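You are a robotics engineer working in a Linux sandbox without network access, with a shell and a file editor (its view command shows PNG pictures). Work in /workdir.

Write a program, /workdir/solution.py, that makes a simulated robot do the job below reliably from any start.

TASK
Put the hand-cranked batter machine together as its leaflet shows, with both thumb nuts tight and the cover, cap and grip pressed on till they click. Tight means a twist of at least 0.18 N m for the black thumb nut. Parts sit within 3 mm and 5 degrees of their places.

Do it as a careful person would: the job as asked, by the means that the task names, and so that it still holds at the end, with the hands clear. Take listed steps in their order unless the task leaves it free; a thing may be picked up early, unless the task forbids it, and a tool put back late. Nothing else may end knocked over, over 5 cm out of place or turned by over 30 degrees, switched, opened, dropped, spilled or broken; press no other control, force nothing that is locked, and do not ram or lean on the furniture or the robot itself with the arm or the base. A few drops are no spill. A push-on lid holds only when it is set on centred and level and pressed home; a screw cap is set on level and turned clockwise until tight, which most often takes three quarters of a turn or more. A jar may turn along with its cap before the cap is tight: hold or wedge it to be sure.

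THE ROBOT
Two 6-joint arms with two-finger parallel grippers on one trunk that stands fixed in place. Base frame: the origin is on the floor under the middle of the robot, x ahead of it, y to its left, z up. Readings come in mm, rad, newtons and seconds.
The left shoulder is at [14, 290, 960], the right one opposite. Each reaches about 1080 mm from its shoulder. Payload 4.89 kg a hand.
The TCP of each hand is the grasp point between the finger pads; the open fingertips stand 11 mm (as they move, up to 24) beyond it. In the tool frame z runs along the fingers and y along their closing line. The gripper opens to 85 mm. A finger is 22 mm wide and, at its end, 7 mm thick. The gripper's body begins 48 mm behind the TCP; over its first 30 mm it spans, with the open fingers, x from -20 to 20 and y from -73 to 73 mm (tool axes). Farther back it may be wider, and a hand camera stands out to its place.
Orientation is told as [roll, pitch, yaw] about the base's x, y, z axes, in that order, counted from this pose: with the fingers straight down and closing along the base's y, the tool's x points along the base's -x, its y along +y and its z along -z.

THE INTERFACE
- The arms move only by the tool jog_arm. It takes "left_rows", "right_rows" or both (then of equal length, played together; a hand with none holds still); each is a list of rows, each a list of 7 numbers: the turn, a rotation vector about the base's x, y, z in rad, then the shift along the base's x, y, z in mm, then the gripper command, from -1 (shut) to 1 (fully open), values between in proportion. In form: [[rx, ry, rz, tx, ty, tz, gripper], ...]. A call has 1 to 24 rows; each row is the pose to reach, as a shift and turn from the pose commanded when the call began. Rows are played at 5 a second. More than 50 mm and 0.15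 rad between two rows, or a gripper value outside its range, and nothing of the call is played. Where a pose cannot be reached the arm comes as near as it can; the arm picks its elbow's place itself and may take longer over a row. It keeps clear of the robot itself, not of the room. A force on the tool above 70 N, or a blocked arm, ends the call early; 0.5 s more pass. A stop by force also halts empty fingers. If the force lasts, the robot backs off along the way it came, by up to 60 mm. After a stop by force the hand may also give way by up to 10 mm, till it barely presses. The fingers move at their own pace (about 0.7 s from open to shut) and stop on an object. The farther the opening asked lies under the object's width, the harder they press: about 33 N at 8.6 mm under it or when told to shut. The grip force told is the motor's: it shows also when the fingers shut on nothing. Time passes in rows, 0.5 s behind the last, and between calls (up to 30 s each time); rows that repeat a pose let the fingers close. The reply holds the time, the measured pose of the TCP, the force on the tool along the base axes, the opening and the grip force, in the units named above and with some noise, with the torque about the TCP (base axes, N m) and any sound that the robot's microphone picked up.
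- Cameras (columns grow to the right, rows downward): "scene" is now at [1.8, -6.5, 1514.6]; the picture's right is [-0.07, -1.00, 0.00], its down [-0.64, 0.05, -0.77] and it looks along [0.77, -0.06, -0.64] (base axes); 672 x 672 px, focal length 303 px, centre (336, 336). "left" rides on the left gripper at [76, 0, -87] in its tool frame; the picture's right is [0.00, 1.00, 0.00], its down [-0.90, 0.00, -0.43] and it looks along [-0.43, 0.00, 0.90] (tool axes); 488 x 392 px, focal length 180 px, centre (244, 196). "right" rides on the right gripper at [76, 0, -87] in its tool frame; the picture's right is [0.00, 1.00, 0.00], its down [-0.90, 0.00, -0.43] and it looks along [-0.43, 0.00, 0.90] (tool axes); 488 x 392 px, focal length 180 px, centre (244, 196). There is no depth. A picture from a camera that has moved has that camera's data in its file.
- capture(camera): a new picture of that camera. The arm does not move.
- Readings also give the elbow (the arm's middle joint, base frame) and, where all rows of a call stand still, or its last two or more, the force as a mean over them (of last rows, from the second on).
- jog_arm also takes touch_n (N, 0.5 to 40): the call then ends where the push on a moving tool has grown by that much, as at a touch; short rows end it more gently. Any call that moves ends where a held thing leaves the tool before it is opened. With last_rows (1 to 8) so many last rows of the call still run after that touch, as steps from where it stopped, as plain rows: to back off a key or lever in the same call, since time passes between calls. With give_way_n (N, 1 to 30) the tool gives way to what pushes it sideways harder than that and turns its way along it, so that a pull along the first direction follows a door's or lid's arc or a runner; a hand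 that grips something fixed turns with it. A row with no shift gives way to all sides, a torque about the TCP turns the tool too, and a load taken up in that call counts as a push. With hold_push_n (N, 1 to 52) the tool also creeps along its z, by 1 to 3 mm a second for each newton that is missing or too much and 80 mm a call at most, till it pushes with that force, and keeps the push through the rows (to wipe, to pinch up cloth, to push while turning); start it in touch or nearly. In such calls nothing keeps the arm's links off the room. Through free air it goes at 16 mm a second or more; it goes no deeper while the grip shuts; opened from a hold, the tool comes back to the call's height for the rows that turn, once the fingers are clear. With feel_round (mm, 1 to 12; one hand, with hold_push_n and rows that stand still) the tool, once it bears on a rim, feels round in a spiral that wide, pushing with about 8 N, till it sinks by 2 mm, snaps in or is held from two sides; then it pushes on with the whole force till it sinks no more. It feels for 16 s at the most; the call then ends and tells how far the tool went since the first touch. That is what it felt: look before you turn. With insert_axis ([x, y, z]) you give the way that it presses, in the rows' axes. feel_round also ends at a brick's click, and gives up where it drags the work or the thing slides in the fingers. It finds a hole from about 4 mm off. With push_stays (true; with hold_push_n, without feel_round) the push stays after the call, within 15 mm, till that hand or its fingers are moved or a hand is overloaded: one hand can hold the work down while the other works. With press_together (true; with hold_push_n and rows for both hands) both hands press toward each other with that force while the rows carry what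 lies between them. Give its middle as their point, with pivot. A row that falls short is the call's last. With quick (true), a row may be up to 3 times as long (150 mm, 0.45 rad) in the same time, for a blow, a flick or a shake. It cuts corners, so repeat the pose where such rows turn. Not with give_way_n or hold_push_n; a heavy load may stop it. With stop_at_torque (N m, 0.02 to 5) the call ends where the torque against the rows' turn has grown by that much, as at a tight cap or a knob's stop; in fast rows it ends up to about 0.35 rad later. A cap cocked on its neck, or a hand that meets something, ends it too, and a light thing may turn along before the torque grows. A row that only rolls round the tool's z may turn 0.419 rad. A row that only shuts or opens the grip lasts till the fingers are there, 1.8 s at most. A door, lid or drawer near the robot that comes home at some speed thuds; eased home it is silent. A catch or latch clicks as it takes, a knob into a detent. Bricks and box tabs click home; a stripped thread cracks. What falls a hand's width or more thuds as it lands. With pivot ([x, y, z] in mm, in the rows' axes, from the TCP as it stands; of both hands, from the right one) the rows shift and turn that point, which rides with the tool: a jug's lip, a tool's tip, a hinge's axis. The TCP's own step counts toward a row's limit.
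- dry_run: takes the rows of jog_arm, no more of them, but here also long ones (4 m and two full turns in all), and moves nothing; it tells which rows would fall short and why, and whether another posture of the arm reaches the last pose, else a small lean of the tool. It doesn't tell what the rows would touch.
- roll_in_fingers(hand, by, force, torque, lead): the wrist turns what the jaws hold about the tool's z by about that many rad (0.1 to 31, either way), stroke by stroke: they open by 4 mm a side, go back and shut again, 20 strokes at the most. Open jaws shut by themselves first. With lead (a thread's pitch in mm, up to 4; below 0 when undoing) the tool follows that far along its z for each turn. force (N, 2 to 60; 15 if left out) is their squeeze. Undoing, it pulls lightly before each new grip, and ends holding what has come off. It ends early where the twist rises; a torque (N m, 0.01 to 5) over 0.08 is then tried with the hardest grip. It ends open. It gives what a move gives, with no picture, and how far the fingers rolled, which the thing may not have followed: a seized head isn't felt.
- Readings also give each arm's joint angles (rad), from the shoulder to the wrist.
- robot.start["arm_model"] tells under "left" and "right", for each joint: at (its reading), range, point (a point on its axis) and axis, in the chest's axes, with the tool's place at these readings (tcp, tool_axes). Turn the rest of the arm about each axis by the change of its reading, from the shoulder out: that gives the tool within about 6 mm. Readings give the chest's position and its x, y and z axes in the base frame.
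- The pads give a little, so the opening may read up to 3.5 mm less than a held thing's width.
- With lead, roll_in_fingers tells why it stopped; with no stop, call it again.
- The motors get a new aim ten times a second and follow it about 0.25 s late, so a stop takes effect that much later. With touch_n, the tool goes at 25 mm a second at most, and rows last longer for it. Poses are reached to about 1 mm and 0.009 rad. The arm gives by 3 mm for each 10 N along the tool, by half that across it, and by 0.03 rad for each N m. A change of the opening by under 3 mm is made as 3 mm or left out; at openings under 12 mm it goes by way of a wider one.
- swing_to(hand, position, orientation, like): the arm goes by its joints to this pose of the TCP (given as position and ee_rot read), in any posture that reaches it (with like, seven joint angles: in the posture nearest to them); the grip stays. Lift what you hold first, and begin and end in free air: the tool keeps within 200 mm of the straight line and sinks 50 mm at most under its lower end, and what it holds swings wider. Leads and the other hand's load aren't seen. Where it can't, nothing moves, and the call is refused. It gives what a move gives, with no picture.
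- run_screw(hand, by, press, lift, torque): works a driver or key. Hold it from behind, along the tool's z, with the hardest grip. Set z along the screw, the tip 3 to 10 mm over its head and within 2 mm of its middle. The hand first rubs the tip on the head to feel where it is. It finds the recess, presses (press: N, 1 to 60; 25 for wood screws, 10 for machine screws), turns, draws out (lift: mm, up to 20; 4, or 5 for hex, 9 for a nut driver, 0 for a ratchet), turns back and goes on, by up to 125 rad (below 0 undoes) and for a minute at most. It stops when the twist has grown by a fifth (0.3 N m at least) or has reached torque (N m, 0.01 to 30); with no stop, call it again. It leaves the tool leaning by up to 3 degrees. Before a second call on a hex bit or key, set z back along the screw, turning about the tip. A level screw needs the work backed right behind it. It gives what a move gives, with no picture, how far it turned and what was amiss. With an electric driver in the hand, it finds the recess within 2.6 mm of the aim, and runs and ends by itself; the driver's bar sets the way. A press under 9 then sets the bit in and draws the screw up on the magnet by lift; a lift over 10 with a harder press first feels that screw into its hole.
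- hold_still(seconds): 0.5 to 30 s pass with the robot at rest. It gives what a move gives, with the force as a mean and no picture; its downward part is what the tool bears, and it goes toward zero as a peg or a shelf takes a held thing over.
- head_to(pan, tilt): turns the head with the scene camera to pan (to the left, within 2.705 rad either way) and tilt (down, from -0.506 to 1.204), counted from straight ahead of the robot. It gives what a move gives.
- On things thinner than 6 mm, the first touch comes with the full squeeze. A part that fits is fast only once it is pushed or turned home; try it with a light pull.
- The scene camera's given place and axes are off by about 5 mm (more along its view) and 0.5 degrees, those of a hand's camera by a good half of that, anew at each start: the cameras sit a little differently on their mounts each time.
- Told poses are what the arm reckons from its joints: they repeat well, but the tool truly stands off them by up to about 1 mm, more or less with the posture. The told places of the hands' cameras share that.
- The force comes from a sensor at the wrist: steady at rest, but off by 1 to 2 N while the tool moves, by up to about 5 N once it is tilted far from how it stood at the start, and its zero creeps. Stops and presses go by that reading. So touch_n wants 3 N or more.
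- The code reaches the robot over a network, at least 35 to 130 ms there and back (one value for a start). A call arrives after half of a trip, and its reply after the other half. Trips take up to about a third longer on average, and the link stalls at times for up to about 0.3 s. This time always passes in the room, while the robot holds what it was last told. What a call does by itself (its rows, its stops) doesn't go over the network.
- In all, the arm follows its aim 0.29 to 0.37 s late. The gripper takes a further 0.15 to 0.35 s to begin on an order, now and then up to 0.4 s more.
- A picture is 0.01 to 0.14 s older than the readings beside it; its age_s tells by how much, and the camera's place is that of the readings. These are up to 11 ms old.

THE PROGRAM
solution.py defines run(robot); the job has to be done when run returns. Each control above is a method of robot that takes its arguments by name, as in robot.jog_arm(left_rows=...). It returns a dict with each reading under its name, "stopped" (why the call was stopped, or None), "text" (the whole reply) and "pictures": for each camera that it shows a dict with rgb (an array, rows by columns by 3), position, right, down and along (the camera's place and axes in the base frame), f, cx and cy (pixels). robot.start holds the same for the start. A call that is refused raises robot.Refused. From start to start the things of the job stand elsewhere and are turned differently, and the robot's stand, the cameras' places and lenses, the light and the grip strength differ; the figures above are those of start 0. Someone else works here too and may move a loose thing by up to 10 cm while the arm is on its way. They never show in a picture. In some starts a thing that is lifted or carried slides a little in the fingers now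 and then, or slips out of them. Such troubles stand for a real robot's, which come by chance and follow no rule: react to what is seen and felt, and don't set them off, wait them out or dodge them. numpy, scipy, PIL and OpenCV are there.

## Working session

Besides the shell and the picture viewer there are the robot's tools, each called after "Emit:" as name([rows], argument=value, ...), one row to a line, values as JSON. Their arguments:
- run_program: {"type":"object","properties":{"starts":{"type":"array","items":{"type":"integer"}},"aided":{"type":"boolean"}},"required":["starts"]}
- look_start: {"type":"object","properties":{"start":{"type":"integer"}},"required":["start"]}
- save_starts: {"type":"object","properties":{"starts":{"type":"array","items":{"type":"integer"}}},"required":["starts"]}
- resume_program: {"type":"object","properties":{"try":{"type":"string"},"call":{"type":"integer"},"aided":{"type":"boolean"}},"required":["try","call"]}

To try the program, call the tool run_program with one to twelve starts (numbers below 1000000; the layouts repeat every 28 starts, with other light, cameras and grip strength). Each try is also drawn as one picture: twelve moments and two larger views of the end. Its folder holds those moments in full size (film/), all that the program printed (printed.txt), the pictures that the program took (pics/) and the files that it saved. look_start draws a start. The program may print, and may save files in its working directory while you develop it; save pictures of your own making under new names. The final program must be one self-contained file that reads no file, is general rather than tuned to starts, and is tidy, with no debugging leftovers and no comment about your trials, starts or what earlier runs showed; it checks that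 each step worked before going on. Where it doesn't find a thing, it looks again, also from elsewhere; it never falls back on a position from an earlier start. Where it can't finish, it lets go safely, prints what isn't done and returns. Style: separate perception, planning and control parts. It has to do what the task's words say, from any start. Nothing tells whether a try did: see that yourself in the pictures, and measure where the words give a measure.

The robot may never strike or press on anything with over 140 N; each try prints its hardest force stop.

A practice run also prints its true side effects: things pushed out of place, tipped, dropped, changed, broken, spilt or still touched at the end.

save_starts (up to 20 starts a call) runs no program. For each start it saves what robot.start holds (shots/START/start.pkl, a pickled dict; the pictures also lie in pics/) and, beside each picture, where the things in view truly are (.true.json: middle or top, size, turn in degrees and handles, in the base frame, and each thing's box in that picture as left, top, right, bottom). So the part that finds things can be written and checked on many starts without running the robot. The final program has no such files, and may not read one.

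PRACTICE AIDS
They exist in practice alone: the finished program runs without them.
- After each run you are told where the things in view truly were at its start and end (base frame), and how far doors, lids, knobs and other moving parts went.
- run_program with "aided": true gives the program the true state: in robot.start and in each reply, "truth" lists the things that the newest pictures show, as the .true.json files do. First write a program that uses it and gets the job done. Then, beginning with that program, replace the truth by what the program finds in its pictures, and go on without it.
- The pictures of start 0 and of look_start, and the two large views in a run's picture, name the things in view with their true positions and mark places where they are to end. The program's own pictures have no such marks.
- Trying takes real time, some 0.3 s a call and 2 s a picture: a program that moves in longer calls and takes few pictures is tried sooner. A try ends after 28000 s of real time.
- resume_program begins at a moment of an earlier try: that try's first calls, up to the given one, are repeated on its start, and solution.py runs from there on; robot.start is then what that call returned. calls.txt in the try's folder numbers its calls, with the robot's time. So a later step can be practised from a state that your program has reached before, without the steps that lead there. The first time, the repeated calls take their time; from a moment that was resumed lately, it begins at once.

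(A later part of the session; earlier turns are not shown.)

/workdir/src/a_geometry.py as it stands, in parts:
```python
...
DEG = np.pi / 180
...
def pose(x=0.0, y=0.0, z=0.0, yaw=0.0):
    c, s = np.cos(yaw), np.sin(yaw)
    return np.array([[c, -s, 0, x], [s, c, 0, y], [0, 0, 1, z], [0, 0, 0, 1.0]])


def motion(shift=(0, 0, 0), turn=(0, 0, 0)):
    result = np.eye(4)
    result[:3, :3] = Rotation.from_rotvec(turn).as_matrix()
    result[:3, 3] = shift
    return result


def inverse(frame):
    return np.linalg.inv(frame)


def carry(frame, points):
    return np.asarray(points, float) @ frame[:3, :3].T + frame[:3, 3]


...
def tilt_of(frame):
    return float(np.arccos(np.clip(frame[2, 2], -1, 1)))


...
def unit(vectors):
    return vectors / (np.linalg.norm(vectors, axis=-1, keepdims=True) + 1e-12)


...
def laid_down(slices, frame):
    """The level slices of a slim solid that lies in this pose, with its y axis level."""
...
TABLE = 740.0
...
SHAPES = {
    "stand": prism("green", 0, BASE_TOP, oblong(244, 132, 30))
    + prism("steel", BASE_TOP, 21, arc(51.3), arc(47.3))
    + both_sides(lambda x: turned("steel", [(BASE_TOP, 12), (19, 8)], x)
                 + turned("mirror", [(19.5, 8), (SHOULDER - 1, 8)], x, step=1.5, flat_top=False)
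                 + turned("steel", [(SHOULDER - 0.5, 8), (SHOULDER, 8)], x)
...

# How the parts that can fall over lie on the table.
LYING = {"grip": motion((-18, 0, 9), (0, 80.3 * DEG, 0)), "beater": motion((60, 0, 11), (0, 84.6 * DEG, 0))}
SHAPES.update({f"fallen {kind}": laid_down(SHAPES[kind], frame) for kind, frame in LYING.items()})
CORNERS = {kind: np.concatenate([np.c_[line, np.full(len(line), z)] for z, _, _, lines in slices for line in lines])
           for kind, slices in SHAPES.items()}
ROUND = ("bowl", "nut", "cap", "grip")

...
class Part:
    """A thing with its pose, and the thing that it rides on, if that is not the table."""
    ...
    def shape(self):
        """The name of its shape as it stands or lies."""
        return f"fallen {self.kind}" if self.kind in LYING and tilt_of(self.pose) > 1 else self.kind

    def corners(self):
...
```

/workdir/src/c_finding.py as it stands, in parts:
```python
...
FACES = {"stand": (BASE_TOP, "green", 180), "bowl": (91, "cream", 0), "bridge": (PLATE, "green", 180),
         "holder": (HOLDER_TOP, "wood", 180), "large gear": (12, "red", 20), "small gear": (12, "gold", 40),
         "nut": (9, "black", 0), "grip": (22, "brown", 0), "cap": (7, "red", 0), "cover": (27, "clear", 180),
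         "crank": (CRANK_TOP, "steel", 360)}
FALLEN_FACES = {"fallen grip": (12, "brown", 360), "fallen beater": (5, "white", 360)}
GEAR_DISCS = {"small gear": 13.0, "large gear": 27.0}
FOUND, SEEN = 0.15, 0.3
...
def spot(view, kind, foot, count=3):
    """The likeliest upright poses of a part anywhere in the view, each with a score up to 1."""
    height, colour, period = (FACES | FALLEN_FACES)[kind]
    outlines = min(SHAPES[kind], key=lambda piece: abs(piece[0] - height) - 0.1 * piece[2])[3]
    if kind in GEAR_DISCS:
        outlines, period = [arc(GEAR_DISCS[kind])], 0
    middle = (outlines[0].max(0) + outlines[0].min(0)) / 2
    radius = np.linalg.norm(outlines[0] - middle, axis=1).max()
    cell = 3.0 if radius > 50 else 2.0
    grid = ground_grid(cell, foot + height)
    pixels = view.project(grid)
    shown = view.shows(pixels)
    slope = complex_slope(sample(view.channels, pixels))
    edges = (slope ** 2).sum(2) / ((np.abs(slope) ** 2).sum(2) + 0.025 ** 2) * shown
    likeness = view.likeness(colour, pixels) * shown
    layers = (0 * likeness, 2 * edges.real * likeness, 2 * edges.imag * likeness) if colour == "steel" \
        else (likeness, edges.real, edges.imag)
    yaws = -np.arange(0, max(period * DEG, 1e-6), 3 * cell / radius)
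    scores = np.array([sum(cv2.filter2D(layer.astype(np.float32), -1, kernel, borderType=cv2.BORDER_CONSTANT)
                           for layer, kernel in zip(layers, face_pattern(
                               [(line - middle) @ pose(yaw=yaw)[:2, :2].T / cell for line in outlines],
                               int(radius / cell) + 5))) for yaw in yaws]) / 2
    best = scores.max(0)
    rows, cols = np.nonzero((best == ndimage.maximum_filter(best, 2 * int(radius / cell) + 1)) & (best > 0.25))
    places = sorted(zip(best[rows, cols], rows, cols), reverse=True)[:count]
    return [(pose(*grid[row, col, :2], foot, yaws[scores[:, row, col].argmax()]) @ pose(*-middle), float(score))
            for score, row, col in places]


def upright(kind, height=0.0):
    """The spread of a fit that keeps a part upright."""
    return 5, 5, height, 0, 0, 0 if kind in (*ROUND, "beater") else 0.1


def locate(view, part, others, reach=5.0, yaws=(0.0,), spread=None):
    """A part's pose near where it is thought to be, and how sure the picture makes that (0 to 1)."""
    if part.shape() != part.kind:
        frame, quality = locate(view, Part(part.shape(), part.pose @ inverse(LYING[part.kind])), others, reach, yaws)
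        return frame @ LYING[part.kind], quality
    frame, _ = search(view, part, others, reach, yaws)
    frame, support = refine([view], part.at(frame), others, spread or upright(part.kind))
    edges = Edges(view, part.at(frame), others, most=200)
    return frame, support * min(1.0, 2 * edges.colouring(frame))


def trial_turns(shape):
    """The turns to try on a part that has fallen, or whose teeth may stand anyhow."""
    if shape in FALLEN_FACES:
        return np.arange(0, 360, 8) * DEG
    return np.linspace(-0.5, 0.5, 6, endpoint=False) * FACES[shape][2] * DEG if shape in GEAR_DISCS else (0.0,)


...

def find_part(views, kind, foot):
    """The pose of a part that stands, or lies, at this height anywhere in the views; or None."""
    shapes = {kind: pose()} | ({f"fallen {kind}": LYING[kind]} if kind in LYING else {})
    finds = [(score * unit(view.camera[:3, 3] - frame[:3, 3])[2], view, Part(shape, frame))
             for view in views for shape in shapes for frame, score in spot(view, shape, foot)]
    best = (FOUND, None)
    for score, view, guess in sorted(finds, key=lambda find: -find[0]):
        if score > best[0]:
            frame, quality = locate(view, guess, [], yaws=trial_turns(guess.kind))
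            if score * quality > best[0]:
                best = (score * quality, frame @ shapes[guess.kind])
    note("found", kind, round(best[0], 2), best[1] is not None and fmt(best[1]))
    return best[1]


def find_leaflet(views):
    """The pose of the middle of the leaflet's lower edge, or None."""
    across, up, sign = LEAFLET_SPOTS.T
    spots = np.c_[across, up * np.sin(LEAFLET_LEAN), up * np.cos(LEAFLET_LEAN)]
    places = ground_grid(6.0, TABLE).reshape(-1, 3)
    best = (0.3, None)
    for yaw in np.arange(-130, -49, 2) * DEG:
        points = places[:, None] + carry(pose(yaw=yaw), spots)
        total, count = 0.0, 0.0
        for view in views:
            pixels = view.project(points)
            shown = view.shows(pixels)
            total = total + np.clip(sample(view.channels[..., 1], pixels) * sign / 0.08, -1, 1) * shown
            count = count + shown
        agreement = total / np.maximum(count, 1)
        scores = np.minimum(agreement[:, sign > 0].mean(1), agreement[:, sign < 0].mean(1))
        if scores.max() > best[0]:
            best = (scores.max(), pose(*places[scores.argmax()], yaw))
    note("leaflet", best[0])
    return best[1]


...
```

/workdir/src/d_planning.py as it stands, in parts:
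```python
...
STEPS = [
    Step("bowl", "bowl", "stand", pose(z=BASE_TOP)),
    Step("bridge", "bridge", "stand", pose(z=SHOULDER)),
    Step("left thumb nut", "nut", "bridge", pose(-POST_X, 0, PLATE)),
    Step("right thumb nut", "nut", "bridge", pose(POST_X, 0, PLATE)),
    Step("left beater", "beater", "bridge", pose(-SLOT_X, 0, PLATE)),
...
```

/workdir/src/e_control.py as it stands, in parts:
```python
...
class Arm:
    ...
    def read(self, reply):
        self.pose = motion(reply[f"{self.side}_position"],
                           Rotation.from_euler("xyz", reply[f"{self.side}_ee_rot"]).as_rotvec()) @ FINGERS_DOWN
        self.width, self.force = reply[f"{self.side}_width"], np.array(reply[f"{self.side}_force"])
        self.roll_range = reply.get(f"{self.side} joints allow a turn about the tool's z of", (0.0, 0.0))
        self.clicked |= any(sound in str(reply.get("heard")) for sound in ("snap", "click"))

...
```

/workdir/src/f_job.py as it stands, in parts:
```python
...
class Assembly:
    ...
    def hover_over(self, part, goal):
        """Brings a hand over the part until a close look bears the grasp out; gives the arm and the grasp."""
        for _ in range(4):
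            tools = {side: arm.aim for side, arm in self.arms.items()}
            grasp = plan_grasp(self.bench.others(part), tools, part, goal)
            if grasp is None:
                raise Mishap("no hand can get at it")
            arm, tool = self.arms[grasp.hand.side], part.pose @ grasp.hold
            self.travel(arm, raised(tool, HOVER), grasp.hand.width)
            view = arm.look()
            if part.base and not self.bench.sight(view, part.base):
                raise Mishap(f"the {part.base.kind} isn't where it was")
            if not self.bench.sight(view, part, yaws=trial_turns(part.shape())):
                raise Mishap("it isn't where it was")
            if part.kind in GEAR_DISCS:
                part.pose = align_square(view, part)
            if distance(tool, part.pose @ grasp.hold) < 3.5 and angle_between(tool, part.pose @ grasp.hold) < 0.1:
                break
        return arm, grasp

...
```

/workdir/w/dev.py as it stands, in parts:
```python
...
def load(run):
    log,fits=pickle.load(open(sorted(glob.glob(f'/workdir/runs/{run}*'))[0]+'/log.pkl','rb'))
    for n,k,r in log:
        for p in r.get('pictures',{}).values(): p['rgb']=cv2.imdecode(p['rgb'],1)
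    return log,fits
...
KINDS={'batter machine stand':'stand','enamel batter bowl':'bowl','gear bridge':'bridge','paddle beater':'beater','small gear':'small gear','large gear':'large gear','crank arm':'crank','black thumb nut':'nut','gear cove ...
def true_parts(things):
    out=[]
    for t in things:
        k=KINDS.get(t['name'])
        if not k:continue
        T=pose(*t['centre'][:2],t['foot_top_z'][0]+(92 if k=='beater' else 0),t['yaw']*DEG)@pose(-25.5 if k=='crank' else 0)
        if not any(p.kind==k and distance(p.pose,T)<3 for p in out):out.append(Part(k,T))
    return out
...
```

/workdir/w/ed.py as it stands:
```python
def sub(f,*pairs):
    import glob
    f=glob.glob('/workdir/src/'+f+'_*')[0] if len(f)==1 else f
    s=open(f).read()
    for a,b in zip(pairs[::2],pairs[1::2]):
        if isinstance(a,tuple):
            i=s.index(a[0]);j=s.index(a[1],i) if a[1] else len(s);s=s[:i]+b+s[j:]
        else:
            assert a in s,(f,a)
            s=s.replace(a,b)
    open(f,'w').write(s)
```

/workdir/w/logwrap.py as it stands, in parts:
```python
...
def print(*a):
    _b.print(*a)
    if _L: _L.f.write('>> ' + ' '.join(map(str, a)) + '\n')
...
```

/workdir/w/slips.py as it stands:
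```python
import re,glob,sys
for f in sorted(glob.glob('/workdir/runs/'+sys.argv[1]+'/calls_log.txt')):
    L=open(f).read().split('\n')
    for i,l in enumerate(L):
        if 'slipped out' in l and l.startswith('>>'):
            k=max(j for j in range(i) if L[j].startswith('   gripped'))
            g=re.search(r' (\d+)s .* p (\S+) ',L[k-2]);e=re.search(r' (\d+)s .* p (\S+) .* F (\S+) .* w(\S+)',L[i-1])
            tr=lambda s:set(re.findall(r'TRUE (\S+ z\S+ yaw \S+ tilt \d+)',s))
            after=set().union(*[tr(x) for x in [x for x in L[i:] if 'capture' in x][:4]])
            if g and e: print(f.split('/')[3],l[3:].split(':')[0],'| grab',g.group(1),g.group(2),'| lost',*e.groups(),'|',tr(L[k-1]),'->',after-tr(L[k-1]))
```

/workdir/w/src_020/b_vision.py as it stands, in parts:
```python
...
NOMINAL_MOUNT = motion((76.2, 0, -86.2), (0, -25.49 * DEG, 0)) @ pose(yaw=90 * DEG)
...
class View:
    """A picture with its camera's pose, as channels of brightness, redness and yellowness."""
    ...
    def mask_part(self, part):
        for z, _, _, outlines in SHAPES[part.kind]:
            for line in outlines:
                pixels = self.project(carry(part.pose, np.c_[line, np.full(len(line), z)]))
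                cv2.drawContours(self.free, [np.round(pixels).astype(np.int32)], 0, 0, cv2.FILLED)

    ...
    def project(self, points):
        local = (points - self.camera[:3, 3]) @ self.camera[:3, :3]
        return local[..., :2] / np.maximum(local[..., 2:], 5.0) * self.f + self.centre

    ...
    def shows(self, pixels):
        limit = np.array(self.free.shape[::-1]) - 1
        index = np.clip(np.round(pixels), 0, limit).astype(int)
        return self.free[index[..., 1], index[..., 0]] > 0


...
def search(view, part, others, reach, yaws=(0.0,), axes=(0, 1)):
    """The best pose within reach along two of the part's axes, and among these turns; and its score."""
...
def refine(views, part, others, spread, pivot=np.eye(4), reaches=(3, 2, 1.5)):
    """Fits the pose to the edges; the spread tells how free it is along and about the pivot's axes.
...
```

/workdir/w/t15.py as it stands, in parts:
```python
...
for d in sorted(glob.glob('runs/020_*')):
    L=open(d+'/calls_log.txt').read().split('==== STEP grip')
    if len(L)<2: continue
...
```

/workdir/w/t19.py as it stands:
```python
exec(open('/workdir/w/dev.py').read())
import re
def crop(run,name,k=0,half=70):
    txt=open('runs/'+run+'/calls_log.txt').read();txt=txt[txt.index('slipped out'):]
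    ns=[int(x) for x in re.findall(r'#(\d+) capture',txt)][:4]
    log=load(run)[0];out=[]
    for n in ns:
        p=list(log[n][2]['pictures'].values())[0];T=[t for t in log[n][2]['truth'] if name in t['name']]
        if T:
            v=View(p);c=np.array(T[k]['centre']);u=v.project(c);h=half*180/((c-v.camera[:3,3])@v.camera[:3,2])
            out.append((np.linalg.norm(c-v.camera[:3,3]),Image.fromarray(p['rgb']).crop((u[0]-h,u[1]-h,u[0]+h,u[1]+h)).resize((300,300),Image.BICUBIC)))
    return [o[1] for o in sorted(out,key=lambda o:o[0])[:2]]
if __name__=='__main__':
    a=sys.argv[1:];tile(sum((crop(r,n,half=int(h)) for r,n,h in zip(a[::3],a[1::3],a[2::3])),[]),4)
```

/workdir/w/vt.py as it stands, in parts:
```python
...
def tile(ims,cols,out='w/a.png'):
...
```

Emit:
run_program(starts=[32,33,34,35,36,37,38,39,40,41], aided=true)

```text
start 32: the program ran to its end; ended at 442 s after 197 calls; force stops 0; side effects: none; picture: runs/023_start32/film.png
truly, at the start (base frame, mm): batter machine stand middle [772.0, -30.0, 813.0], turned -77.0 degrees; enamel batter bowl middle [706.0, 231.0, 786.0], turned -74.0 degrees; gear bridge middle [875.0, 263.0, 762.0], turned -90.0 degrees; paddle beater middle [976.0, -289.0, 809.0], turned -88.0 degrees; small gear middle [640.0, -183.0, 746.0], turned -69.0 degrees; paddle beater middle [978.0, -370.0, 809.0], turned -88.0 degrees; small gear middle [700.0, -230.0, 746.0], turned -77.0 degrees; large gear middle [674.0, -339.0, 764.0], turned -107.0 degrees; crank arm middle [619.0, 74.0, 755.0], turned -79.0 degrees; black thumb nut middle [651.0, -6.0, 748.0], turned -92.0 degrees; black thumb nut middle [634.0, -66.0, 748.0], turned -77.0 degrees; gear cover middle [833.0, -305.0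, 754.0], turned -93.0 degrees; red hub cap middle [923.0, -205.0, 747.0], turned -71.0 degrees; wooden crank grip middle [638.0, -116.0, 758.0], turned -82.0 degrees
truly, at the end (base frame, mm): batter machine stand middle [772.0, -30.0, 813.0], turned -77.0 degrees; enamel batter bowl middle [773.0, -30.0, 802.0], turned -93.0 degrees; gear bridge middle [772.0, -30.0, 874.0], turned -77.0 degrees; paddle beater middle [957.0, -200.0, 748.0], turned 91.0 degrees; small gear middle [653.0, -178.0, 746.0], turned -62.0 degrees; paddle beater middle [976.0, -217.0, 777.0], turned 89.0 degrees; small gear middle [700.0, -230.0, 746.0], turned -77.0 degrees; large gear middle [650.0, -333.0, 764.0], turned -99.0 degrees; crank arm middle [619.0, 74.0, 755.0], turned -79.0 degrees; black thumb nut middle [646.0, 28.0, 748.0], turned -72.0 degrees; black thumb nut middle [620.0, -29.0, 754.0], turned -143.0 degrees; gear cover middle [833.0, -305.0, 754.0], turned -93.0 degrees; red hub cap middle [923.0, -205.0, 747.0], turned -71.0 degrees; wooden crank grip middle [638.0, -116.0, 758.0], turned -82.0 degrees
Stopped: it slipped out of the fingers
Not done: cover, crank, cap, grip

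start 33: the program ran to its end; ended at 692 s after 292 calls; force stops 0; side effects: none; picture: runs/023_start33/film.png
truly, at the start (base frame, mm): batter machine stand middle [765.0, -35.0, 813.0], turned -81.0 degrees; enamel batter bowl middle [690.0, 238.0, 786.0], turned -93.0 degrees; gear bridge middle [903.0, 259.0, 762.0], turned -107.0 degrees; paddle beater middle [944.0, -342.0, 809.0], turned -84.0 degrees; small gear middle [635.0, -203.0, 746.0], turned -93.0 degrees; paddle beater middle [953.0, -423.0, 809.0], turned -84.0 degrees; small gear middle [696.0, -208.0, 746.0], turned -80.0 degrees; large gear middle [641.0, -295.0, 764.0], turned -69.0 degrees; crank arm middle [650.0, 87.0, 755.0], turned -89.0 degrees; black thumb nut middle [638.0, 9.0, 748.0], turned -94.0 degrees; black thumb nut middle [628.0, -60.0, 748.0], turned -88.0 degrees; gear cover middle [773.0, -319.0, 754.0], turned -62.0 degrees; wooden crank grip middle [641.0, -156.0, 758.0], turned -86.0 degrees; beater holder middle [948.0, -382.0, 792.0], turned -84.0 degrees
truly, at the end (base frame, mm): batter machine stand middle [765.0, -35.0, 813.0], turned -81.0 degrees; enamel batter bowl middle [766.0, -35.0, 802.0], turned -114.0 degrees; gear bridge middle [764.0, -34.0, 874.0], turned -81.0 degrees; paddle beater middle [926.0, -250.0, 748.0], turned -121.0 degrees; small gear middle [635.0, -203.0, 746.0], turned -93.0 degrees; paddle beater middle [885.0, -199.0, 748.0], turned -94.0 degrees; small gear middle [730.0, -149.0, 762.0], turned -56.0 degrees; large gear middle [667.0, -246.0, 764.0], turned -70.0 degrees; crank arm middle [661.0, 93.0, 755.0], turned -76.0 degrees; black thumb nut middle [630.0, 6.0, 754.0], turned -72.0 degrees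; black thumb nut middle [642.0, -73.0, 748.0], turned -88.0 degrees; gear cover middle [773.0, -287.0, 754.0], turned -58.0 degrees; red hub cap middle [941.0, -173.0, 747.0], turned -112.0 degrees; wooden crank grip middle [653.0, -149.0, 758.0], turned -107.0 degrees
The batter machine is together.

start 34: the program ran to its end; ended at 664 s after 294 calls; force stops 0; side effects: none; picture: runs/023_start34/film.png
truly, at the start (base frame, mm): batter machine stand middle [763.0, -2.0, 813.0], turned -90.0 degrees; enamel batter bowl middle [709.0, 260.0, 786.0], turned -78.0 degrees; gear bridge middle [900.0, 213.0, 762.0], turned -92.0 degrees; paddle beater middle [881.0, -335.0, 809.0], turned -95.0 degrees; small gear middle [630.0, -199.0, 746.0], turned -82.0 degrees; paddle beater middle [875.0, -416.0, 809.0], turned -95.0 degrees; small gear middle [787.0, -164.0, 746.0], turned -89.0 degrees; large gear middle [685.0, -329.0, 764.0], turned -84.0 degrees; crank arm middle [613.0, 106.0, 755.0], turned -102.0 degrees; black thumb nut middle [654.0, -1.0, 748.0], turned -103.0 degrees; black thumb nut middle [653.0, -56.0, 748.0], turned -101.0 degrees; gear cover middle [898.0, -207.0, 754.0], turned -77.0 degrees; red hub cap middle [699.0, -242.0, 747.0], turned -122.0 degrees; wooden crank grip middle [605.0, -53.0, 758.0], turned -94.0 degrees; beater holder middle [878.0, -376.0, 792.0], turned -95.0 degrees; drying rest middle [900.0, 213.0, 746.0], turned -92.0 degrees
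truly, at the end (base frame, mm): 
The batter machine is together.

start 35: the program ran to its end; ended at 661 s after 293 calls; force stops 0; side effects: none; picture: runs/023_start35/film.png
truly, at the start (base frame, mm): batter machine stand middle [806.0, -52.0, 813.0], turned -92.0 degrees; enamel batter bowl middle [680.0, 216.0, 786.0], turned -88.0 degrees; gear bridge middle [877.0, 276.0, 762.0], turned -86.0 degrees; paddle beater middle [919.0, -241.0, 809.0], turned -103.0 degrees; small gear middle [665.0, -203.0, 746.0], turned -106.0 degrees; paddle beater middle [901.0, -321.0, 809.0], turned -103.0 degrees; small gear middle [721.0, -228.0, 746.0], turned -88.0 degrees; large gear middle [675.0, -348.0, 764.0], turned -100.0 degrees; crank arm middle [701.0, 24.0, 755.0], turned -95.0 degrees; black thumb nut middle [690.0, -117.0, 748.0], turned -93.0 degrees; black thumb nut middle [622.0, -6.0, 748.0], turned -91.0 degrees; gear cover middle [765.0, -331.0, 754.0], turned -88.0 degrees; red hub cap middle [812.0, -238.0, 747.0], turned -118.0 degrees; wooden crank grip middle [627.0, -122.0, 758.0], turned -76.0 degrees; samovar urn middle [786.0, -695.0, 796.0], turned -90.0 degrees; drying rest middle [877.0, 276.0, 746.0], turned -86.0 degrees
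truly, at the end (base frame, mm): batter machine stand middle [806.0, -52.0, 813.0], turned -92.0 degrees; enamel batter bowl middle [806.0, -51.0, 802.0], turned -59.0 degrees; gear bridge middle [807.0, -51.0, 874.0], turned -92.0 degrees; small gear middle [665.0, -203.0, 746.0], turned -106.0 degrees; paddle beater middle [908.0, -244.0, 849.0], turned -102.0 degrees; small gear middle [796.0, -209.0, 746.0], turned -85.0 degrees; large gear middle [700.0, -304.0, 764.0], turned -97.0 degrees; crank arm middle [712.0, 18.0, 755.0], turned -99.0 degrees; black thumb nut middle [597.0, -107.0, 748.0], turned -16.0 degrees; black thumb nut middle [645.0, 12.0, 748.0], turned -74.0 degrees; gear cover middle [774.0, -312.0, 754.0], turned -80.0 degrees; red hub cap middle [846.0, -209.0, 750.0], turned -95.0 degrees; wooden crank grip middle [660.0, -103.0, 752.0], turned -34.0 degrees
The batter machine is together.

start 36: the program ran to its end; ended at 678 s after 296 calls; force stops 0; side effects: none; picture: runs/023_start36/film.png
truly, at the start (base frame, mm): batter machine stand middle [805.0, -35.0, 813.0], turned -100.0 degrees; enamel batter bowl middle [685.0, 239.0, 786.0], turned -82.0 degrees; gear bridge middle [910.0, 274.0, 762.0], turned -95.0 degrees; paddle beater middle [944.0, -313.0, 809.0], turned -70.0 degrees; small gear middle [631.0, -216.0, 746.0], turned -62.0 degrees; paddle beater middle [972.0, -389.0, 809.0], turned -70.0 degrees; small gear middle [705.0, -225.0, 746.0], turned -73.0 degrees; large gear middle [636.0, -297.0, 764.0], turned -70.0 degrees; crank arm middle [620.0, 76.0, 755.0], turned -89.0 degrees; black thumb nut middle [672.0, -4.0, 748.0], turned -74.0 degrees; black thumb nut middle [652.0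, -53.0, 748.0], turned -101.0 degrees; gear cover middle [775.0, -358.0, 754.0], turned -100.0 degrees; red hub cap middle [851.0, -248.0, 747.0], turned -108.0 degrees; wooden crank grip middle [636.0, -161.0, 758.0], turned -112.0 degrees; samovar urn middle [786.0, -695.0, 796.0], turned -90.0 degrees
truly, at the end (base frame, mm): batter machine stand middle [805.0, -35.0, 813.0], turned -100.0 degrees; enamel batter bowl middle [804.0, -35.0, 802.0], turned -59.0 degrees; gear bridge middle [805.0, -34.0, 874.0], turned -100.0 degrees; paddle beater middle [945.0, -216.0, 748.0], turned 123.0 degrees; small gear middle [631.0, -216.0, 746.0], turned -62.0 degrees; paddle beater middle [906.0, -239.0, 751.0], turned 111.0 degrees; small gear middle [696.0, -93.0, 746.0], turned -89.0 degrees; large gear middle [694.0, -237.0, 764.0], turned -78.0 degrees; crank arm middle [668.0, 56.0, 755.0], turned -84.0 degrees; black thumb nut middle [681.0, 106.0, 748.0], turned -78.0 degrees; black thumb nut middle [701.0, -53.0, 748.0], turned -103.0 degrees; gear cover middle [781.0, -314.0, 754.0], turned -106.0 degrees; wooden crank grip middle [749.0, -229.0, 752.0], turned -126.0 degrees
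The batter machine is together.

start 37: the program ran to its end; ended at 667 s after 294 calls; force stops 0; side effects: none; picture: runs/023_start37/film.png
truly, at the start (base frame, mm): batter machine stand middle [791.0, -33.0, 813.0], turned -81.0 degrees; enamel batter bowl middle [715.0, 231.0, 786.0], turned -89.0 degrees; gear bridge middle [880.0, 265.0, 762.0], turned -94.0 degrees; paddle beater middle [902.0, -335.0, 809.0], turned -62.0 degrees; small gear middle [680.0, -239.0, 746.0], turned -70.0 degrees; paddle beater middle [940.0, -407.0, 809.0], turned -62.0 degrees; small gear middle [757.0, -202.0, 746.0], turned -82.0 degrees; large gear middle [652.0, -332.0, 764.0], turned -115.0 degrees; crank arm middle [667.0, 76.0, 755.0], turned -101.0 degrees; black thumb nut middle [649.0, -12.0, 748.0], turned -88.0 degrees; black thumb nut middle [660.0, -65.0, 748.0], turned -72.0 degrees; gear cover middle [757.0, -352.0, 754.0], turned -78.0 degrees; red hub cap middle [805.0, -233.0, 747.0], turned -127.0 degrees; wooden crank grip middle [654.0, -120.0, 758.0], turned -91.0 degrees
truly, at the end (base frame, mm): 
The batter machine is together.

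start 38: the program ran to its end; ended at 700 s after 301 calls; force stops 0; side effects: cm knob on the floor; picture: runs/023_start38/film.png
truly, at the start (base frame, mm): batter machine stand middle [823.0, -25.0, 813.0], turned -95.0 degrees; enamel batter bowl middle [740.0, 216.0, 786.0], turned -84.0 degrees; gear bridge middle [905.0, 260.0, 762.0], turned -88.0 degrees; paddle beater middle [956.0, -325.0, 809.0], turned -73.0 degrees; small gear middle [704.0, -100.0, 746.0], turned -103.0 degrees; paddle beater middle [980.0, -403.0, 809.0], turned -73.0 degrees; small gear middle [659.0, -233.0, 746.0], turned -97.0 degrees; large gear middle [648.0, -319.0, 764.0], turned -109.0 degrees; crank arm middle [703.0, 68.0, 755.0], turned -69.0 degrees; black thumb nut middle [700.0, -33.0, 748.0], turned -70.0 degrees; black thumb nut middle [613.0, 7.0, 748.0], turned -77.0 degrees; gear cover middle [798.0, -344.0, 754.0], turned -75.0 degrees; red hub cap middle [868.0, -204.0, 747.0], turned -78.0 degrees; wooden crank grip middle [653.0, -77.0, 758.0], turned -84.0 degrees; beater holder middle [968.0, -364.0, 792.0], turned -73.0 degrees
truly, at the end (base frame, mm): batter machine stand middle [823.0, -25.0, 813.0], turned -95.0 degrees; enamel batter bowl middle [823.0, -26.0, 802.0], turned -55.0 degrees; gear bridge middle [824.0, -25.0, 874.0], turned -95.0 degrees; paddle beater middle [946.0, -234.0, 748.0], turned -90.0 degrees; small gear middle [709.0, -91.0, 746.0], turned -102.0 degrees; paddle beater middle [899.0, -179.0, 748.0], turned 94.0 degrees; small gear middle [659.0, -232.0, 746.0], turned -97.0 degrees; large gear middle [694.0, -256.0, 764.0], turned -87.0 degrees; crank arm middle [671.0, -29.0, 755.0], turned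 -109.0 degrees; black thumb nut middle [724.0, -44.0, 754.0], turned 77.0 degrees; black thumb nut middle [613.0, 7.0, 748.0], turned -77.0 degrees; gear cover middle [803.0, -324.0, 754.0], turned -74.0 degrees; wooden crank grip middle [259.0, 452.0, 18.0], turned 130.0 degrees
The batter machine is together.

start 39: the program ran to its end; ended at 682 s after 298 calls; force stops 0; side effects: cm crank on the floor; picture: runs/023_start39/film.png
truly, at the start (base frame, mm): batter machine stand middle [782.0, -22.0, 813.0], turned -89.0 degrees; enamel batter bowl middle [699.0, 274.0, 786.0], turned -77.0 degrees; gear bridge middle [926.0, 110.0, 762.0], turned -82.0 degrees; paddle beater middle [922.0, -321.0, 809.0], turned -62.0 degrees; small gear middle [634.0, -210.0, 746.0], turned -87.0 degrees; paddle beater middle [960.0, -392.0, 809.0], turned -62.0 degrees; small gear middle [742.0, -185.0, 746.0], turned -84.0 degrees; large gear middle [654.0, -319.0, 764.0], turned -120.0 degrees; crank arm middle [659.0, 68.0, 755.0], turned -111.0 degrees; black thumb nut middle [652.0, -9.0, 748.0], turned -121.0 degrees; black thumb nut middle [667.0, -69.0, 748.0], turned -97.0 degrees; gear cover middle [760.0, -334.0, 754.0], turned -85.0 degrees; red hub cap middle [913.0, -122.0, 747.0], turned -110.0 degrees; wooden crank grip middle [684.0, -215.0, 758.0], turned -114.0 degrees; drying rest middle [926.0, 110.0, 746.0], turned -82.0 degrees
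truly, at the end (base frame, mm): batter machine stand middle [782.0, -22.0, 813.0], turned -89.0 degrees; enamel batter bowl middle [782.0, -23.0, 802.0], turned -123.0 degrees; gear bridge middle [782.0, -23.0, 874.0], turned -90.0 degrees; paddle beater middle [875.0, -217.0, 748.0], turned -147.0 degrees; small gear middle [634.0, -210.0, 746.0], turned -87.0 degrees; paddle beater middle [822.0, -197.0, 748.0], turned 128.0 degrees; small gear middle [735.0, -162.0, 746.0], turned -140.0 degrees; large gear middle [704.0, -217.0, 764.0], turned -110.0 degrees; crank arm middle [714.0, -3.0, 15.0], turned -13.0 degrees; black thumb nut middle [635.0, -28.0, 748.0], turned 37.0 degrees; black thumb nut middle [671.0, -47.0, 748.0], turned -70.0 degrees; gear cover middle [757.0, -325.0, 754.0], turned -100.0 degrees; red hub cap middle [963.0, -185.0, 747.0], turned -109.0 degrees; wooden crank grip middle [668.0, -89.0, 752.0], turned -16.0 degrees
The batter machine is together.

start 40: the program ran to its end; ended at 769 s after 332 calls; force stops 0; side effects: none; picture: runs/023_start40/film.png
truly, at the start (base frame, mm): batter machine stand middle [760.0, 12.0, 813.0], turned -88.0 degrees; enamel batter bowl middle [713.0, 273.0, 786.0], turned -109.0 degrees; gear bridge middle [905.0, 159.0, 762.0], turned -101.0 degrees; paddle beater middle [922.0, -293.0, 809.0], turned -86.0 degrees; small gear middle [629.0, -199.0, 746.0], turned -82.0 degrees; paddle beater middle [928.0, -374.0, 809.0], turned -86.0 degrees; small gear middle [704.0, -179.0, 746.0], turned -59.0 degrees; large gear middle [650.0, -283.0, 764.0], turned -102.0 degrees; crank arm middle [642.0, 101.0, 755.0], turned -85.0 degrees; black thumb nut middle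 [652.0, 24.0, 748.0], turned -100.0 degrees; black thumb nut middle [762.0, -155.0, 748.0], turned -89.0 degrees; gear cover middle [801.0, -364.0, 754.0], turned -73.0 degrees; red hub cap middle [882.0, -225.0, 747.0], turned -118.0 degrees; wooden crank grip middle [746.0, -235.0, 758.0], turned -64.0 degrees; drying rest middle [905.0, 159.0, 746.0], turned -101.0 degrees; beater holder middle [925.0, -333.0, 792.0], turned -86.0 degrees
truly, at the end (base frame, mm): batter machine stand middle [760.0, 12.0, 813.0], turned -88.0 degrees; enamel batter bowl middle [760.0, 12.0, 802.0], turned -135.0 degrees; gear bridge middle [760.0, 11.0, 874.0], turned -89.0 degrees; paddle beater middle [920.0, -348.0, 864.0], turned -92.0 degrees; small gear middle [629.0, -199.0, 746.0], turned -82.0 degrees; paddle beater middle [928.0, -374.0, 809.0], turned -86.0 degrees; small gear middle [714.0, -131.0, 746.0], turned -28.0 degrees; large gear middle [686.0, -219.0, 764.0], turned -98.0 degrees; crank arm middle [638.0, 99.0, 755.0], turned -92.0 degrees; black thumb nut middle [658.0, 5.0, 754.0], turned -165.0 degrees; black thumb nut middle [770.0, -155.0, 748.0], turned -105.0 degrees; gear cover middle [787.0, -361.0, 754.0], turned -80.0 degrees; red hub cap middle [882.0, -227.0, 747.0], turned -114.0 degrees; wooden crank grip middle [715.0, -187.0, 752.0], turned -155.0 degrees
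bridge: it slipped out of the fingers
bridge: it slipped out of the fingers
The batter machine is together.

start 41: the program ran to its end; ended at 674 s after 293 calls; force stops 0; side effects: none; picture: runs/023_start41/film.png
truly, at the start (base frame, mm): batter machine stand middle [757.0, -2.0, 813.0], turned -91.0 degrees; enamel batter bowl middle [705.0, 251.0, 786.0], turned -95.0 degrees; gear bridge middle [918.0, 135.0, 762.0], turned -83.0 degrees; paddle beater middle [905.0, -229.0, 809.0], turned -71.0 degrees; small gear middle [611.0, -206.0, 746.0], turned -90.0 degrees; paddle beater middle [930.0, -306.0, 809.0], turned -71.0 degrees; small gear middle [771.0, -164.0, 746.0], turned -101.0 degrees; large gear middle [667.0, -287.0, 764.0], turned -92.0 degrees; crank arm middle [603.0, 11.0, 755.0], turned -89.0 degrees; black thumb nut middle [654.0, 97.0, 748.0], turned -105.0 degrees; black thumb nut middle [715.0, -173.0, 748.0], turned -88.0 degrees; gear cover middle [795.0, -318.0, 754.0], turned -89.0 degrees; red hub cap middle [879.0, -105.0, 747.0], turned -100.0 degrees; wooden crank grip middle [658.0, -123.0, 758.0], turned -88.0 degrees; beater holder middle [917.0, -268.0, 792.0], turned -71.0 degrees; drying rest middle [918.0, 135.0, 746.0], turned -83.0 degrees
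truly, at the end (base frame, mm): batter machine stand middle [757.0, -2.0, 813.0], turned -91.0 degrees; enamel batter bowl middle [756.0, -3.0, 802.0], turned -129.0 degrees; gear bridge middle [757.0, -3.0, 874.0], turned -91.0 degrees; paddle beater middle [858.0, -128.0, 748.0], turned -69.0 degrees; small gear middle [611.0, -206.0, 746.0], turned -90.0 degrees; paddle beater middle [883.0, -63.0, 748.0], turned 109.0 degrees; small gear middle [768.0, -167.0, 746.0], turned -98.0 degrees; large gear middle [698.0, -208.0, 764.0], turned -98.0 degrees; crank arm middle [601.0, 25.0, 755.0], turned -90.0 degrees; black thumb nut middle [654.0, 97.0, 748.0], turned -105.0 degrees; black thumb nut middle [722.0, -138.0, 748.0], turned -99.0 degrees; gear cover middle [773.0, -205.0, 760.0], turned -104.0 degrees; red hub cap middle [914.0, -61.0, 747.0], turned -99.0 degrees; wooden crank grip middle [652.0, -131.0, 752.0], turned -59.0 degrees
The batter machine is together.
```

```bash
cd /workdir && cat > w/drops.py <<'E'
exec(open('/workdir/w/dev.py').read())
import re,collections
NAME={v:k for k,v in KINDS.items()};rows=collections.defaultdict(list);cases=[]
for d in sorted(glob.glob('runs/023_*')):
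    run=d[5:];log,fits=pickle.load(open(d+'/log.pkl','rb'));F=dict(f for f in fits if not isinstance(f[0],tuple))
    for blk in open(d+'/calls_log.txt').read().split('==== STEP ')[1:]:
        name=blk.split('\n')[0];kind=[s.kind for s in STEPS if s.name==name][0]
        if 'skip' in blk: rows[kind].append(run[9:]+':skip '+re.search('skip (.*)',blk).group(1)[:18]);continue
        if 'dropped' not in blk: continue
        a,b=blk.split('dropped');n0=int(re.findall(r'#(\d+) capture',a)[-1]);ns=[int(x) for x in re.findall(r'#(\d+) capture',b)][:4]
        get=lambda ns:{(*t['centre'],t['yaw'],t['tilt']) for n in ns for t in log[n][2]['truth'] if t['name']==NAME[kind]}
        prev=[n for n in range(n0) if log[n][0]=='capture'][-6:]
        new=[t for t in get(ns) if all(np.abs(np.subtract(t,o)).max()>1 for o in get(prev+[n0]))]
        rows[kind].append(run[9:]+':'+(' z%d t%d'%(new[0][2]-740,new[0][4]) if new else ' -'))
        if new: cases.append(dict(run=run,name=name,kind=kind,true=new[0],n=ns,state=F[ns[0]],pics=[(log[n][1]['camera'],log[n][2]['pictures'][log[n][1]['camera']]) for n in ns],truth=[t for n in ns for t in log[n][2]['truth']]))
for k,v in rows.items(): print(k,', '.join(v))
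pickle.dump(cases,open('w/drops.pkl','wb'))
E
python w/drops.py; python w/slips.py '023*' | sed 's/ tilt 0//g; s/yaw //g'; grep -B4 "skip it slipped\|Stopped: it slip" runs/023*/calls_log.txt | cut -c10-16,31-190 | head -30
```

```text
nut 32: z8 t180, 32: z14 t90, 33: z14 t90, 33: z8 t0, 34: z8 t0, 34: z8 t180, 35: z8 t180, 35: z8 t0, 36: z8 t0, 36: z8 t0, 37: z8 t0, 37: z8 t0, 38: z14 t90, 38:skip the fingers didn't, 39: z8 t180, 39: z8 t0, 40: z14 t90, 40: z8 t0, 41: -, 41: z8 t0
beater 32: z8 t85, 32: z37 t126, 33: z8 t85, 33: z8 t85, 34: z29 t75, 34: z26 t71, 35: z11 t90, 35: z109 t87, 36: z8 t85, 36: z11 t91, 37: z8 t85, 37: z109 t87, 38: z11 t91, 38: z8 t85, 39: z8 t85, 39: z9 t83, 40: z124 t70, 40:skip the fingers met so, 41: z8 t85, 41: z8 t85
small gear 32: z6 t0, 32: z6 t0, 33: z6 t0, 33: z22 t0, 34: z6 t0, 34: z6 t0, 35: z6 t180, 35: z6 t0, 36: z6 t180, 36: z6 t0, 37: z6 t0, 37: -, 38: z6 t0, 38: z6 t0, 39: z10 t162, 39: z6 t0, 40: z6 t0, 40: -, 41: z6 t0, 41: z6 t0
large gear 32:skip the hand can't set, 33: z24 t0, 34: z24 t0, 35: z24 t0, 36: z24 t0, 37: -, 38: z24 t0, 39: z24 t0, 40: z24 t0, 41: z24 t0
cover 33: z14 t0, 34: z14 t0, 35: z14 t0, 36: z14 t0, 37: -, 38: z14 t0, 39: z14 t0, 40: z14 t0, 41: z20 t12
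crank 33: z15 t0, 34: z15 t0, 35: z15 t0, 36: z15 t0, 37: -, 38: z15 t0, 39: z-725 t0, 40: z15 t0, 41: z15 t0
cap 33:skip the fingers met so, 34: -, 35: z10 t90, 36: z7 t0, 37: -, 38: z7 t180, 39:skip it isn't where it , 40: z7 t0, 41:skip the fingers didn't
grip 33: z18 t0, 34: -, 35: z12 t80, 36: z12 t80, 37: -, 38: z-722 t139, 39: z12 t80, 40: z12 t80, 41: z12 t80
023_start32 Stopped | grab 433 675.1,-339.1,795.8 | lost 439 674.8,-339.2,821.3 0.4,-0.5,-0.6 85.3 | {'675,-339 z740 -97 tilt 1'} -> set()
023_start40 bridge | grab 74 904.5,159.4,762.7 | lost 78 904.6,159.6,780.5 0.3,0,-0.4 78.4 | {'905,159 z752 -101'} -> set()
023_start40 bridge | grab 122 904.3,159.5,762.9 | lost 128 895.1,147.8,879.7 0.8,0.2,-0.8 78.4 | {'904,159 z752 -101'} -> {'906,159 z752 -102'}
start32-   skip the hand can't set it in as it is held
start32-#194 436s r n1  p 674.8,-339.2,821.3 r -0.002,0.002,-0.131 F 0.5,-0.6,-0.9 T 0.08,0.06,-0.02 w10.0 
start32-#195 438s r n1  p 674.9,-339.2,821.3 r 0,0.002,-0.131 F 0.6,-0.5,-0.7 T 0.06,0.07,-0.02 w85.3 
start32-#196 439s r n1  p 674.8,-339.2,821.3 r 0,0.002,-0.131 F 0.4,-0.5,-0.6 T 0.08,0.04,-0.02 w85.3 
start32:>> Stopped: it slipped out of the fingers
```

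```bash
cd /workdir && cat > w/t20.py <<'E'
exec(open('/workdir/w/dev.py').read())
C=pickle.load(open('w/drops.pkl','rb'));ims=[]
def crop(c,half):
    out=[]
    for side,p in c['pics']:
        p=dict(p,rgb=cv2.imdecode(p['rgb'],1));v=View(p,NOMINAL_MOUNT,85);x=np.array(c['true'][:3]);u=v.project(x);h=half*180/((x-v.camera[:3,3])@v.camera[:3,2])
        im=Image.fromarray((255*(p['rgb']/255.)**.7).astype('u1')).crop((u[0]-h,u[1]-h,u[0]+h,u[1]+h)).resize((160,160),Image.BICUBIC)
        ImageDraw.Draw(im).text((2,2),'%s t%d'%(c['run'][9:],c['true'][4]),fill=(255,255,0))
        out.append((np.linalg.norm(x-v.camera[:3,3])+1000*(not v.shows(u)),im))
    return min(out,key=lambda o:o[0])[1]
ims=[crop(c,32) for c in sorted(C,key=lambda c:(c['kind'],-c['true'][4])) if c['kind'] in('nut','cap') and (c['true'][4] or c['run'][9:] in('34','35','36')) or c['kind']=='small gear' and (c['true'][4] or c['run'][9:]=='35')]
tile(ims,7)
E
python w/t20.py; tail -3 runs/023_start34/calls_log.txt | cut -c1-150; grep -c "TRUE" runs/023_start3[47]/calls_log.txt; grep -E "STEP|found stand|machine" runs/023_start37/calls_log.txt | tail -14 | cut -c1-60
```

```text
#294 664s l n10  p 520.1,399.5,1029.5 r 0.002,-0.002,0.005 F -1,0.3,0.5 T -0.04,-0.13,-0.03 w85.3 
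>> The batter machine is together.
   real time 1227 cpu 237 rss 577
runs/023_start34/calls_log.txt:73
runs/023_start37/calls_log.txt:48
   machine 0.8 791.8 -34.9 864.0 yaw -81.1 tilt 0.0
   ==== STEP right small gear
   machine 0.78 791.6 -34.6 864.0 yaw -81.1 tilt 0.0
   ==== STEP large gear
   machine 0.78 791.5 -34.5 864.0 yaw -81.1 tilt 0.0
   ==== STEP cover
   machine 0.78 791.8 -34.7 864.0 yaw -81.1 tilt 0.0
   ==== STEP crank
   machine 0.79 791.6 -34.6 864.0 yaw -81.1 tilt 0.0
   ==== STEP cap
   machine 0.8 791.7 -34.8 864.0 yaw -81.0 tilt 0.0
   ==== STEP grip
   machine 0.8 791.6 -34.7 864.0 yaw -81.0 tilt 0.0
>> The batter machine is together.
```

View /workdir/w/a.png

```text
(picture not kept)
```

```bash
cd /workdir && cp -r src w/src_022 && python - <<'E'
exec(open('w/ed.py').read())
sub('a',('\n# How the parts that can fall','CORNERS = {kind'),'''
# The poses in which parts come to rest: upright, fallen over with the top towards x, or on their heads.
RESTING = {kind: pose() for kind in SHAPES} | {
    "fallen beater": motion((60, 0, 11), (0, 84.6 * DEG, 0)), "fallen grip": motion((-18, 0, 9), (0, 80.3 * DEG, 0)),
    "fallen nut": motion((-8, 0, 13.7), (0, np.pi / 2, 0)), "upturned nut": motion((0, 0, 17), (0, np.pi, 0)),
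    "fallen cap": motion((-6.5, 0, 9.6), (0, np.pi / 2, 0)), "upturned cap": motion((0, 0, 14), (0, np.pi, 0))}
SHAPES |= {f"fallen {kind}": laid_down(SHAPES[kind], RESTING[f"fallen {kind}"])
           for kind in ("beater", "grip", "nut", "cap")}
SHAPES |= {f"upturned {kind}": [(SHAPES[kind][-1][0] - z, *rest) for z, *rest in SHAPES[kind][::-1]]
           for kind in ("nut", "cap")}
''','ROUND = ("bowl", "nut", "cap", "grip")','ROUND = ("bowl", "nut", "cap", "grip", "upturned nut", "upturned cap")',
'''        return f"fallen {self.kind}" if self.kind in LYING and tilt_of(self.pose) > 1 else self.kind
''','''        return ("", "fallen ", "upturned ")[round(tilt_of(self.pose) / (np.pi / 2))] + self.kind
''')
sub('c',('FALLEN_FACES = ','\nGEAR_DISCS'),'''FALLEN_FACES = {"fallen beater": (5, "white", 360), "fallen grip": (12, "brown", 360),
                "fallen nut": (14, "black", 180), "fallen cap": (10, "red", 180)}''',
('    if part.shape() != part.kind:','    frame, _ = search(view, part, others, reach, yaws)'),'''    if part.shape() != part.kind:
        resting = RESTING[part.shape()]
        frame, quality = locate(view, Part(part.shape(), part.pose @ inverse(resting)), others, reach, yaws)
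        return frame @ resting, quality
''','''        return np.arange(0, 360, 8) * DEG''','''        return np.linspace(-0.5, 0.5, 41)[1:] * FALLEN_FACES[shape][2] * DEG''',
'''    likeness = view.likeness(colour, pixels) * shown
''','''    likeness = view.likeness(colour, pixels) * shown
    if kind == "fallen beater":
        likeness = ndimage.grey_closing(likeness, 8)
''',('def find_part','\n\ndef find_leaflet'),'''def find_shape(views, shape, foot):
    """The likeliest pose of a shape at this height anywhere in the views, or None; and how well all agree on it."""
    finds = [(score * unit(view.camera[:3, 3] - frame[:3, 3])[2], view, frame)
             for view in views for frame, score in spot(view, shape, foot)]
    best = (FOUND, None)
    for score, view, frame in sorted(finds, key=lambda find: -find[0]):
        if score > best[0]:
            frame, quality = locate(view, Part(shape, frame), [], yaws=trial_turns(shape))
            best = max(best, (score * quality, frame), key=lambda find: find[0])
    score, frame = best
    if frame is None:
        return None, 0.0, 0.0
    return frame, score, refine(views, Part(shape, frame), [], upright(shape))[1]
''')
E
cat > w/t21.py <<'E'
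exec(open('/workdir/w/dev.py').read())
from multiprocessing import Pool
cv2.setNumThreads(1)
C=pickle.load(open('w/drops.pkl','rb'))
def views_of(c):
    V=[View(dict(p,rgb=cv2.imdecode(p['rgb'],1)),max(c['state']['arms'][s]['mounts'],key=lambda m:m[1])[0],85) for s,p in c['pics']]
    return V
def one(c):
    V=views_of(c);k=c['kind'];order=list(FACES)+['beater']
    P=[Part(kk,T) for kk,T,b in c['state']['parts'] if kk in('leaflet','bowl','bridge','holder')]
    P+=[p for p in true_parts([t for t in c['truth'] if t['tilt']<5]) if p.kind not in('stand',) and (order.index(p.kind)<=order.index(k)) and np.linalg.norm(p.pose[:2,3]-c['true'][:2])>(5 if k!='crank' else 30)]
    for v in V:
        for p in P:v.mask_part(p)
    s='%s %s z%d t%d:'%(c['run'][9:],k,c['true'][2]-740,c['true'][4])
    for shape,foot in [(k,0),(k,16),('fallen '+k,0)]:
        if shape in FACES or shape in FALLEN_FACES:
            f,sc,sup=find_shape(V,shape,TABLE+foot)
            s+=' | none' if f is None else ' | %.2f %.2f e%.0f'%(sc,sup,np.linalg.norm(carry(f,(25.5 if k in('crank','beater') else 0,0,0))[:2]-c['true'][:2]))
    return s
if __name__=='__main__':
    C.sort(key=lambda c:(c['kind'],c['true'][4]%180,c['true'][2]));sel=[]
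    for c in C:
        key=lambda c:(c['kind'],c['true'][4]%180,c['true'][2])
        if c['true'][2]>700 and (c['true'][4]%180 or sum(key(o)==key(c) for o in sel)<3): sel.append(c)
    with Pool(2) as p: print('\n'.join(p.map(one,sel,1)))
E
time python w/t21.py
```

```text
40 beater z124 t70: | none
34 beater z26 t71: | 0.41 0.84 e50
34 beater z29 t75: | 0.24 0.27 e48
39 beater z9 t83: | 0.44 0.76 e1
32 beater z8 t85: | none
33 beater z8 t85: | 0.26 0.68 e1
33 beater z8 t85: | 0.36 0.75 e3
36 beater z8 t85: | 0.31 0.46 e53
37 beater z8 t85: | 0.34 0.78 e1
38 beater z8 t85: | 0.22 0.61 e119
39 beater z8 t85: | 0.35 0.79 e1
41 beater z8 t85: | 0.23 0.75 e2
41 beater z8 t85: | 0.31 0.48 e119
35 beater z109 t87: | none
37 beater z109 t87: | 0.40 0.80 e138
35 beater z11 t90: | none
36 beater z11 t91: | 0.28 0.52 e69
38 beater z11 t91: | none
32 beater z37 t126: | 0.20 0.75 e26
36 cap z7 t0: | 0.77 1.00 e1 | 0.52 0.48 e8 | 0.72 0.80 e3
38 cap z7 t180: | 0.73 0.81 e2 | 0.72 0.59 e6 | 0.66 0.88 e1
40 cap z7 t0: | 0.77 0.93 e2 | 0.59 0.29 e6 | 0.66 0.63 e2
35 cap z10 t90: | 0.53 0.53 e0 | 0.44 0.34 e7 | 0.67 0.91 e0
33 cover z14 t0: | 0.74 0.70 e2 | 0.46 0.32 e7
34 cover z14 t0: | 0.50 0.68 e2 | 0.38 0.33 e14
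35 cover z14 t0: | 0.69 0.78 e1 | 0.45 0.37 e2
41 cover z20 t12: | 0.48 0.61 e3 | 0.39 0.39 e4
33 crank z15 t0: | 0.59 0.78 e1 | 0.51 0.39 e4
34 crank z15 t0: | 0.54 0.74 e1 | 0.48 0.41 e3
35 crank z15 t0: | 0.58 0.73 e1 | 0.51 0.43 e8
33 grip z18 t0: | 0.80 0.87 e0 | 0.74 0.39 e2 | 0.38 0.31 e7
35 grip z12 t80: | 0.49 0.30 e4 | 0.38 0.24 e5 | 0.77 0.94 e1
36 grip z12 t80: | 0.43 0.31 e8 | 0.37 0.23 e11 | 0.68 0.71 e1
39 grip z12 t80: | 0.49 0.29 e2 | 0.44 0.18 e3 | 0.69 0.94 e1
40 grip z12 t80: | 0.48 0.37 e7 | 0.40 0.29 e9 | 0.74 0.88 e2
41 grip z12 t80: | 0.47 0.24 e6 | 0.43 0.23 e5 | 0.76 0.87 e2
33 large gear z24 t0: | 0.43 0.55 e1 | 0.38 0.37 e5
34 large gear z24 t0: | 0.52 0.54 e1 | 0.35 0.26 e8
35 large gear z24 t0: | 0.42 0.62 e1 | 0.39 0.37 e7
32 nut z8 t180: | 0.79 0.78 e1 | 0.75 0.43 e7 | 0.43 0.57 e1
33 nut z8 t0: | 0.90 0.99 e1 | 0.89 0.39 e4 | 0.73 0.92 e79
34 nut z8 t0: | 0.89 0.92 e1 | 0.82 0.41 e7 | 0.52 0.48 e5
32 nut z14 t90: | 0.79 0.86 e63 | 0.81 0.51 e64 | 0.73 0.95 e0
33 nut z14 t90: | 0.51 0.50 e3 | 0.47 0.30 e7 | 0.76 0.94 e1
38 nut z14 t90: | 0.48 0.50 e1 | 0.49 0.34 e8 | 0.77 0.87 e2
40 nut z14 t90: | 0.49 0.58 e2 | 0.57 0.32 e6 | 0.63 0.87 e1
32 small gear z6 t0: | 0.52 0.69 e1 | 0.50 0.35 e2
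32 small gear z6 t0: | 0.49 0.70 e0 | 0.44 0.35 e2
33 small gear z6 t0: | 0.44 0.66 e1 | 0.43 0.38 e1
33 small gear z22 t0: | 0.41 0.44 e2 | 0.43 0.69 e1
39 small gear z10 t162: | 0.38 0.48 e2 | 0.38 0.33 e2
real	1m26.451s
user	2m47.119s
sys	0m2.144s
```

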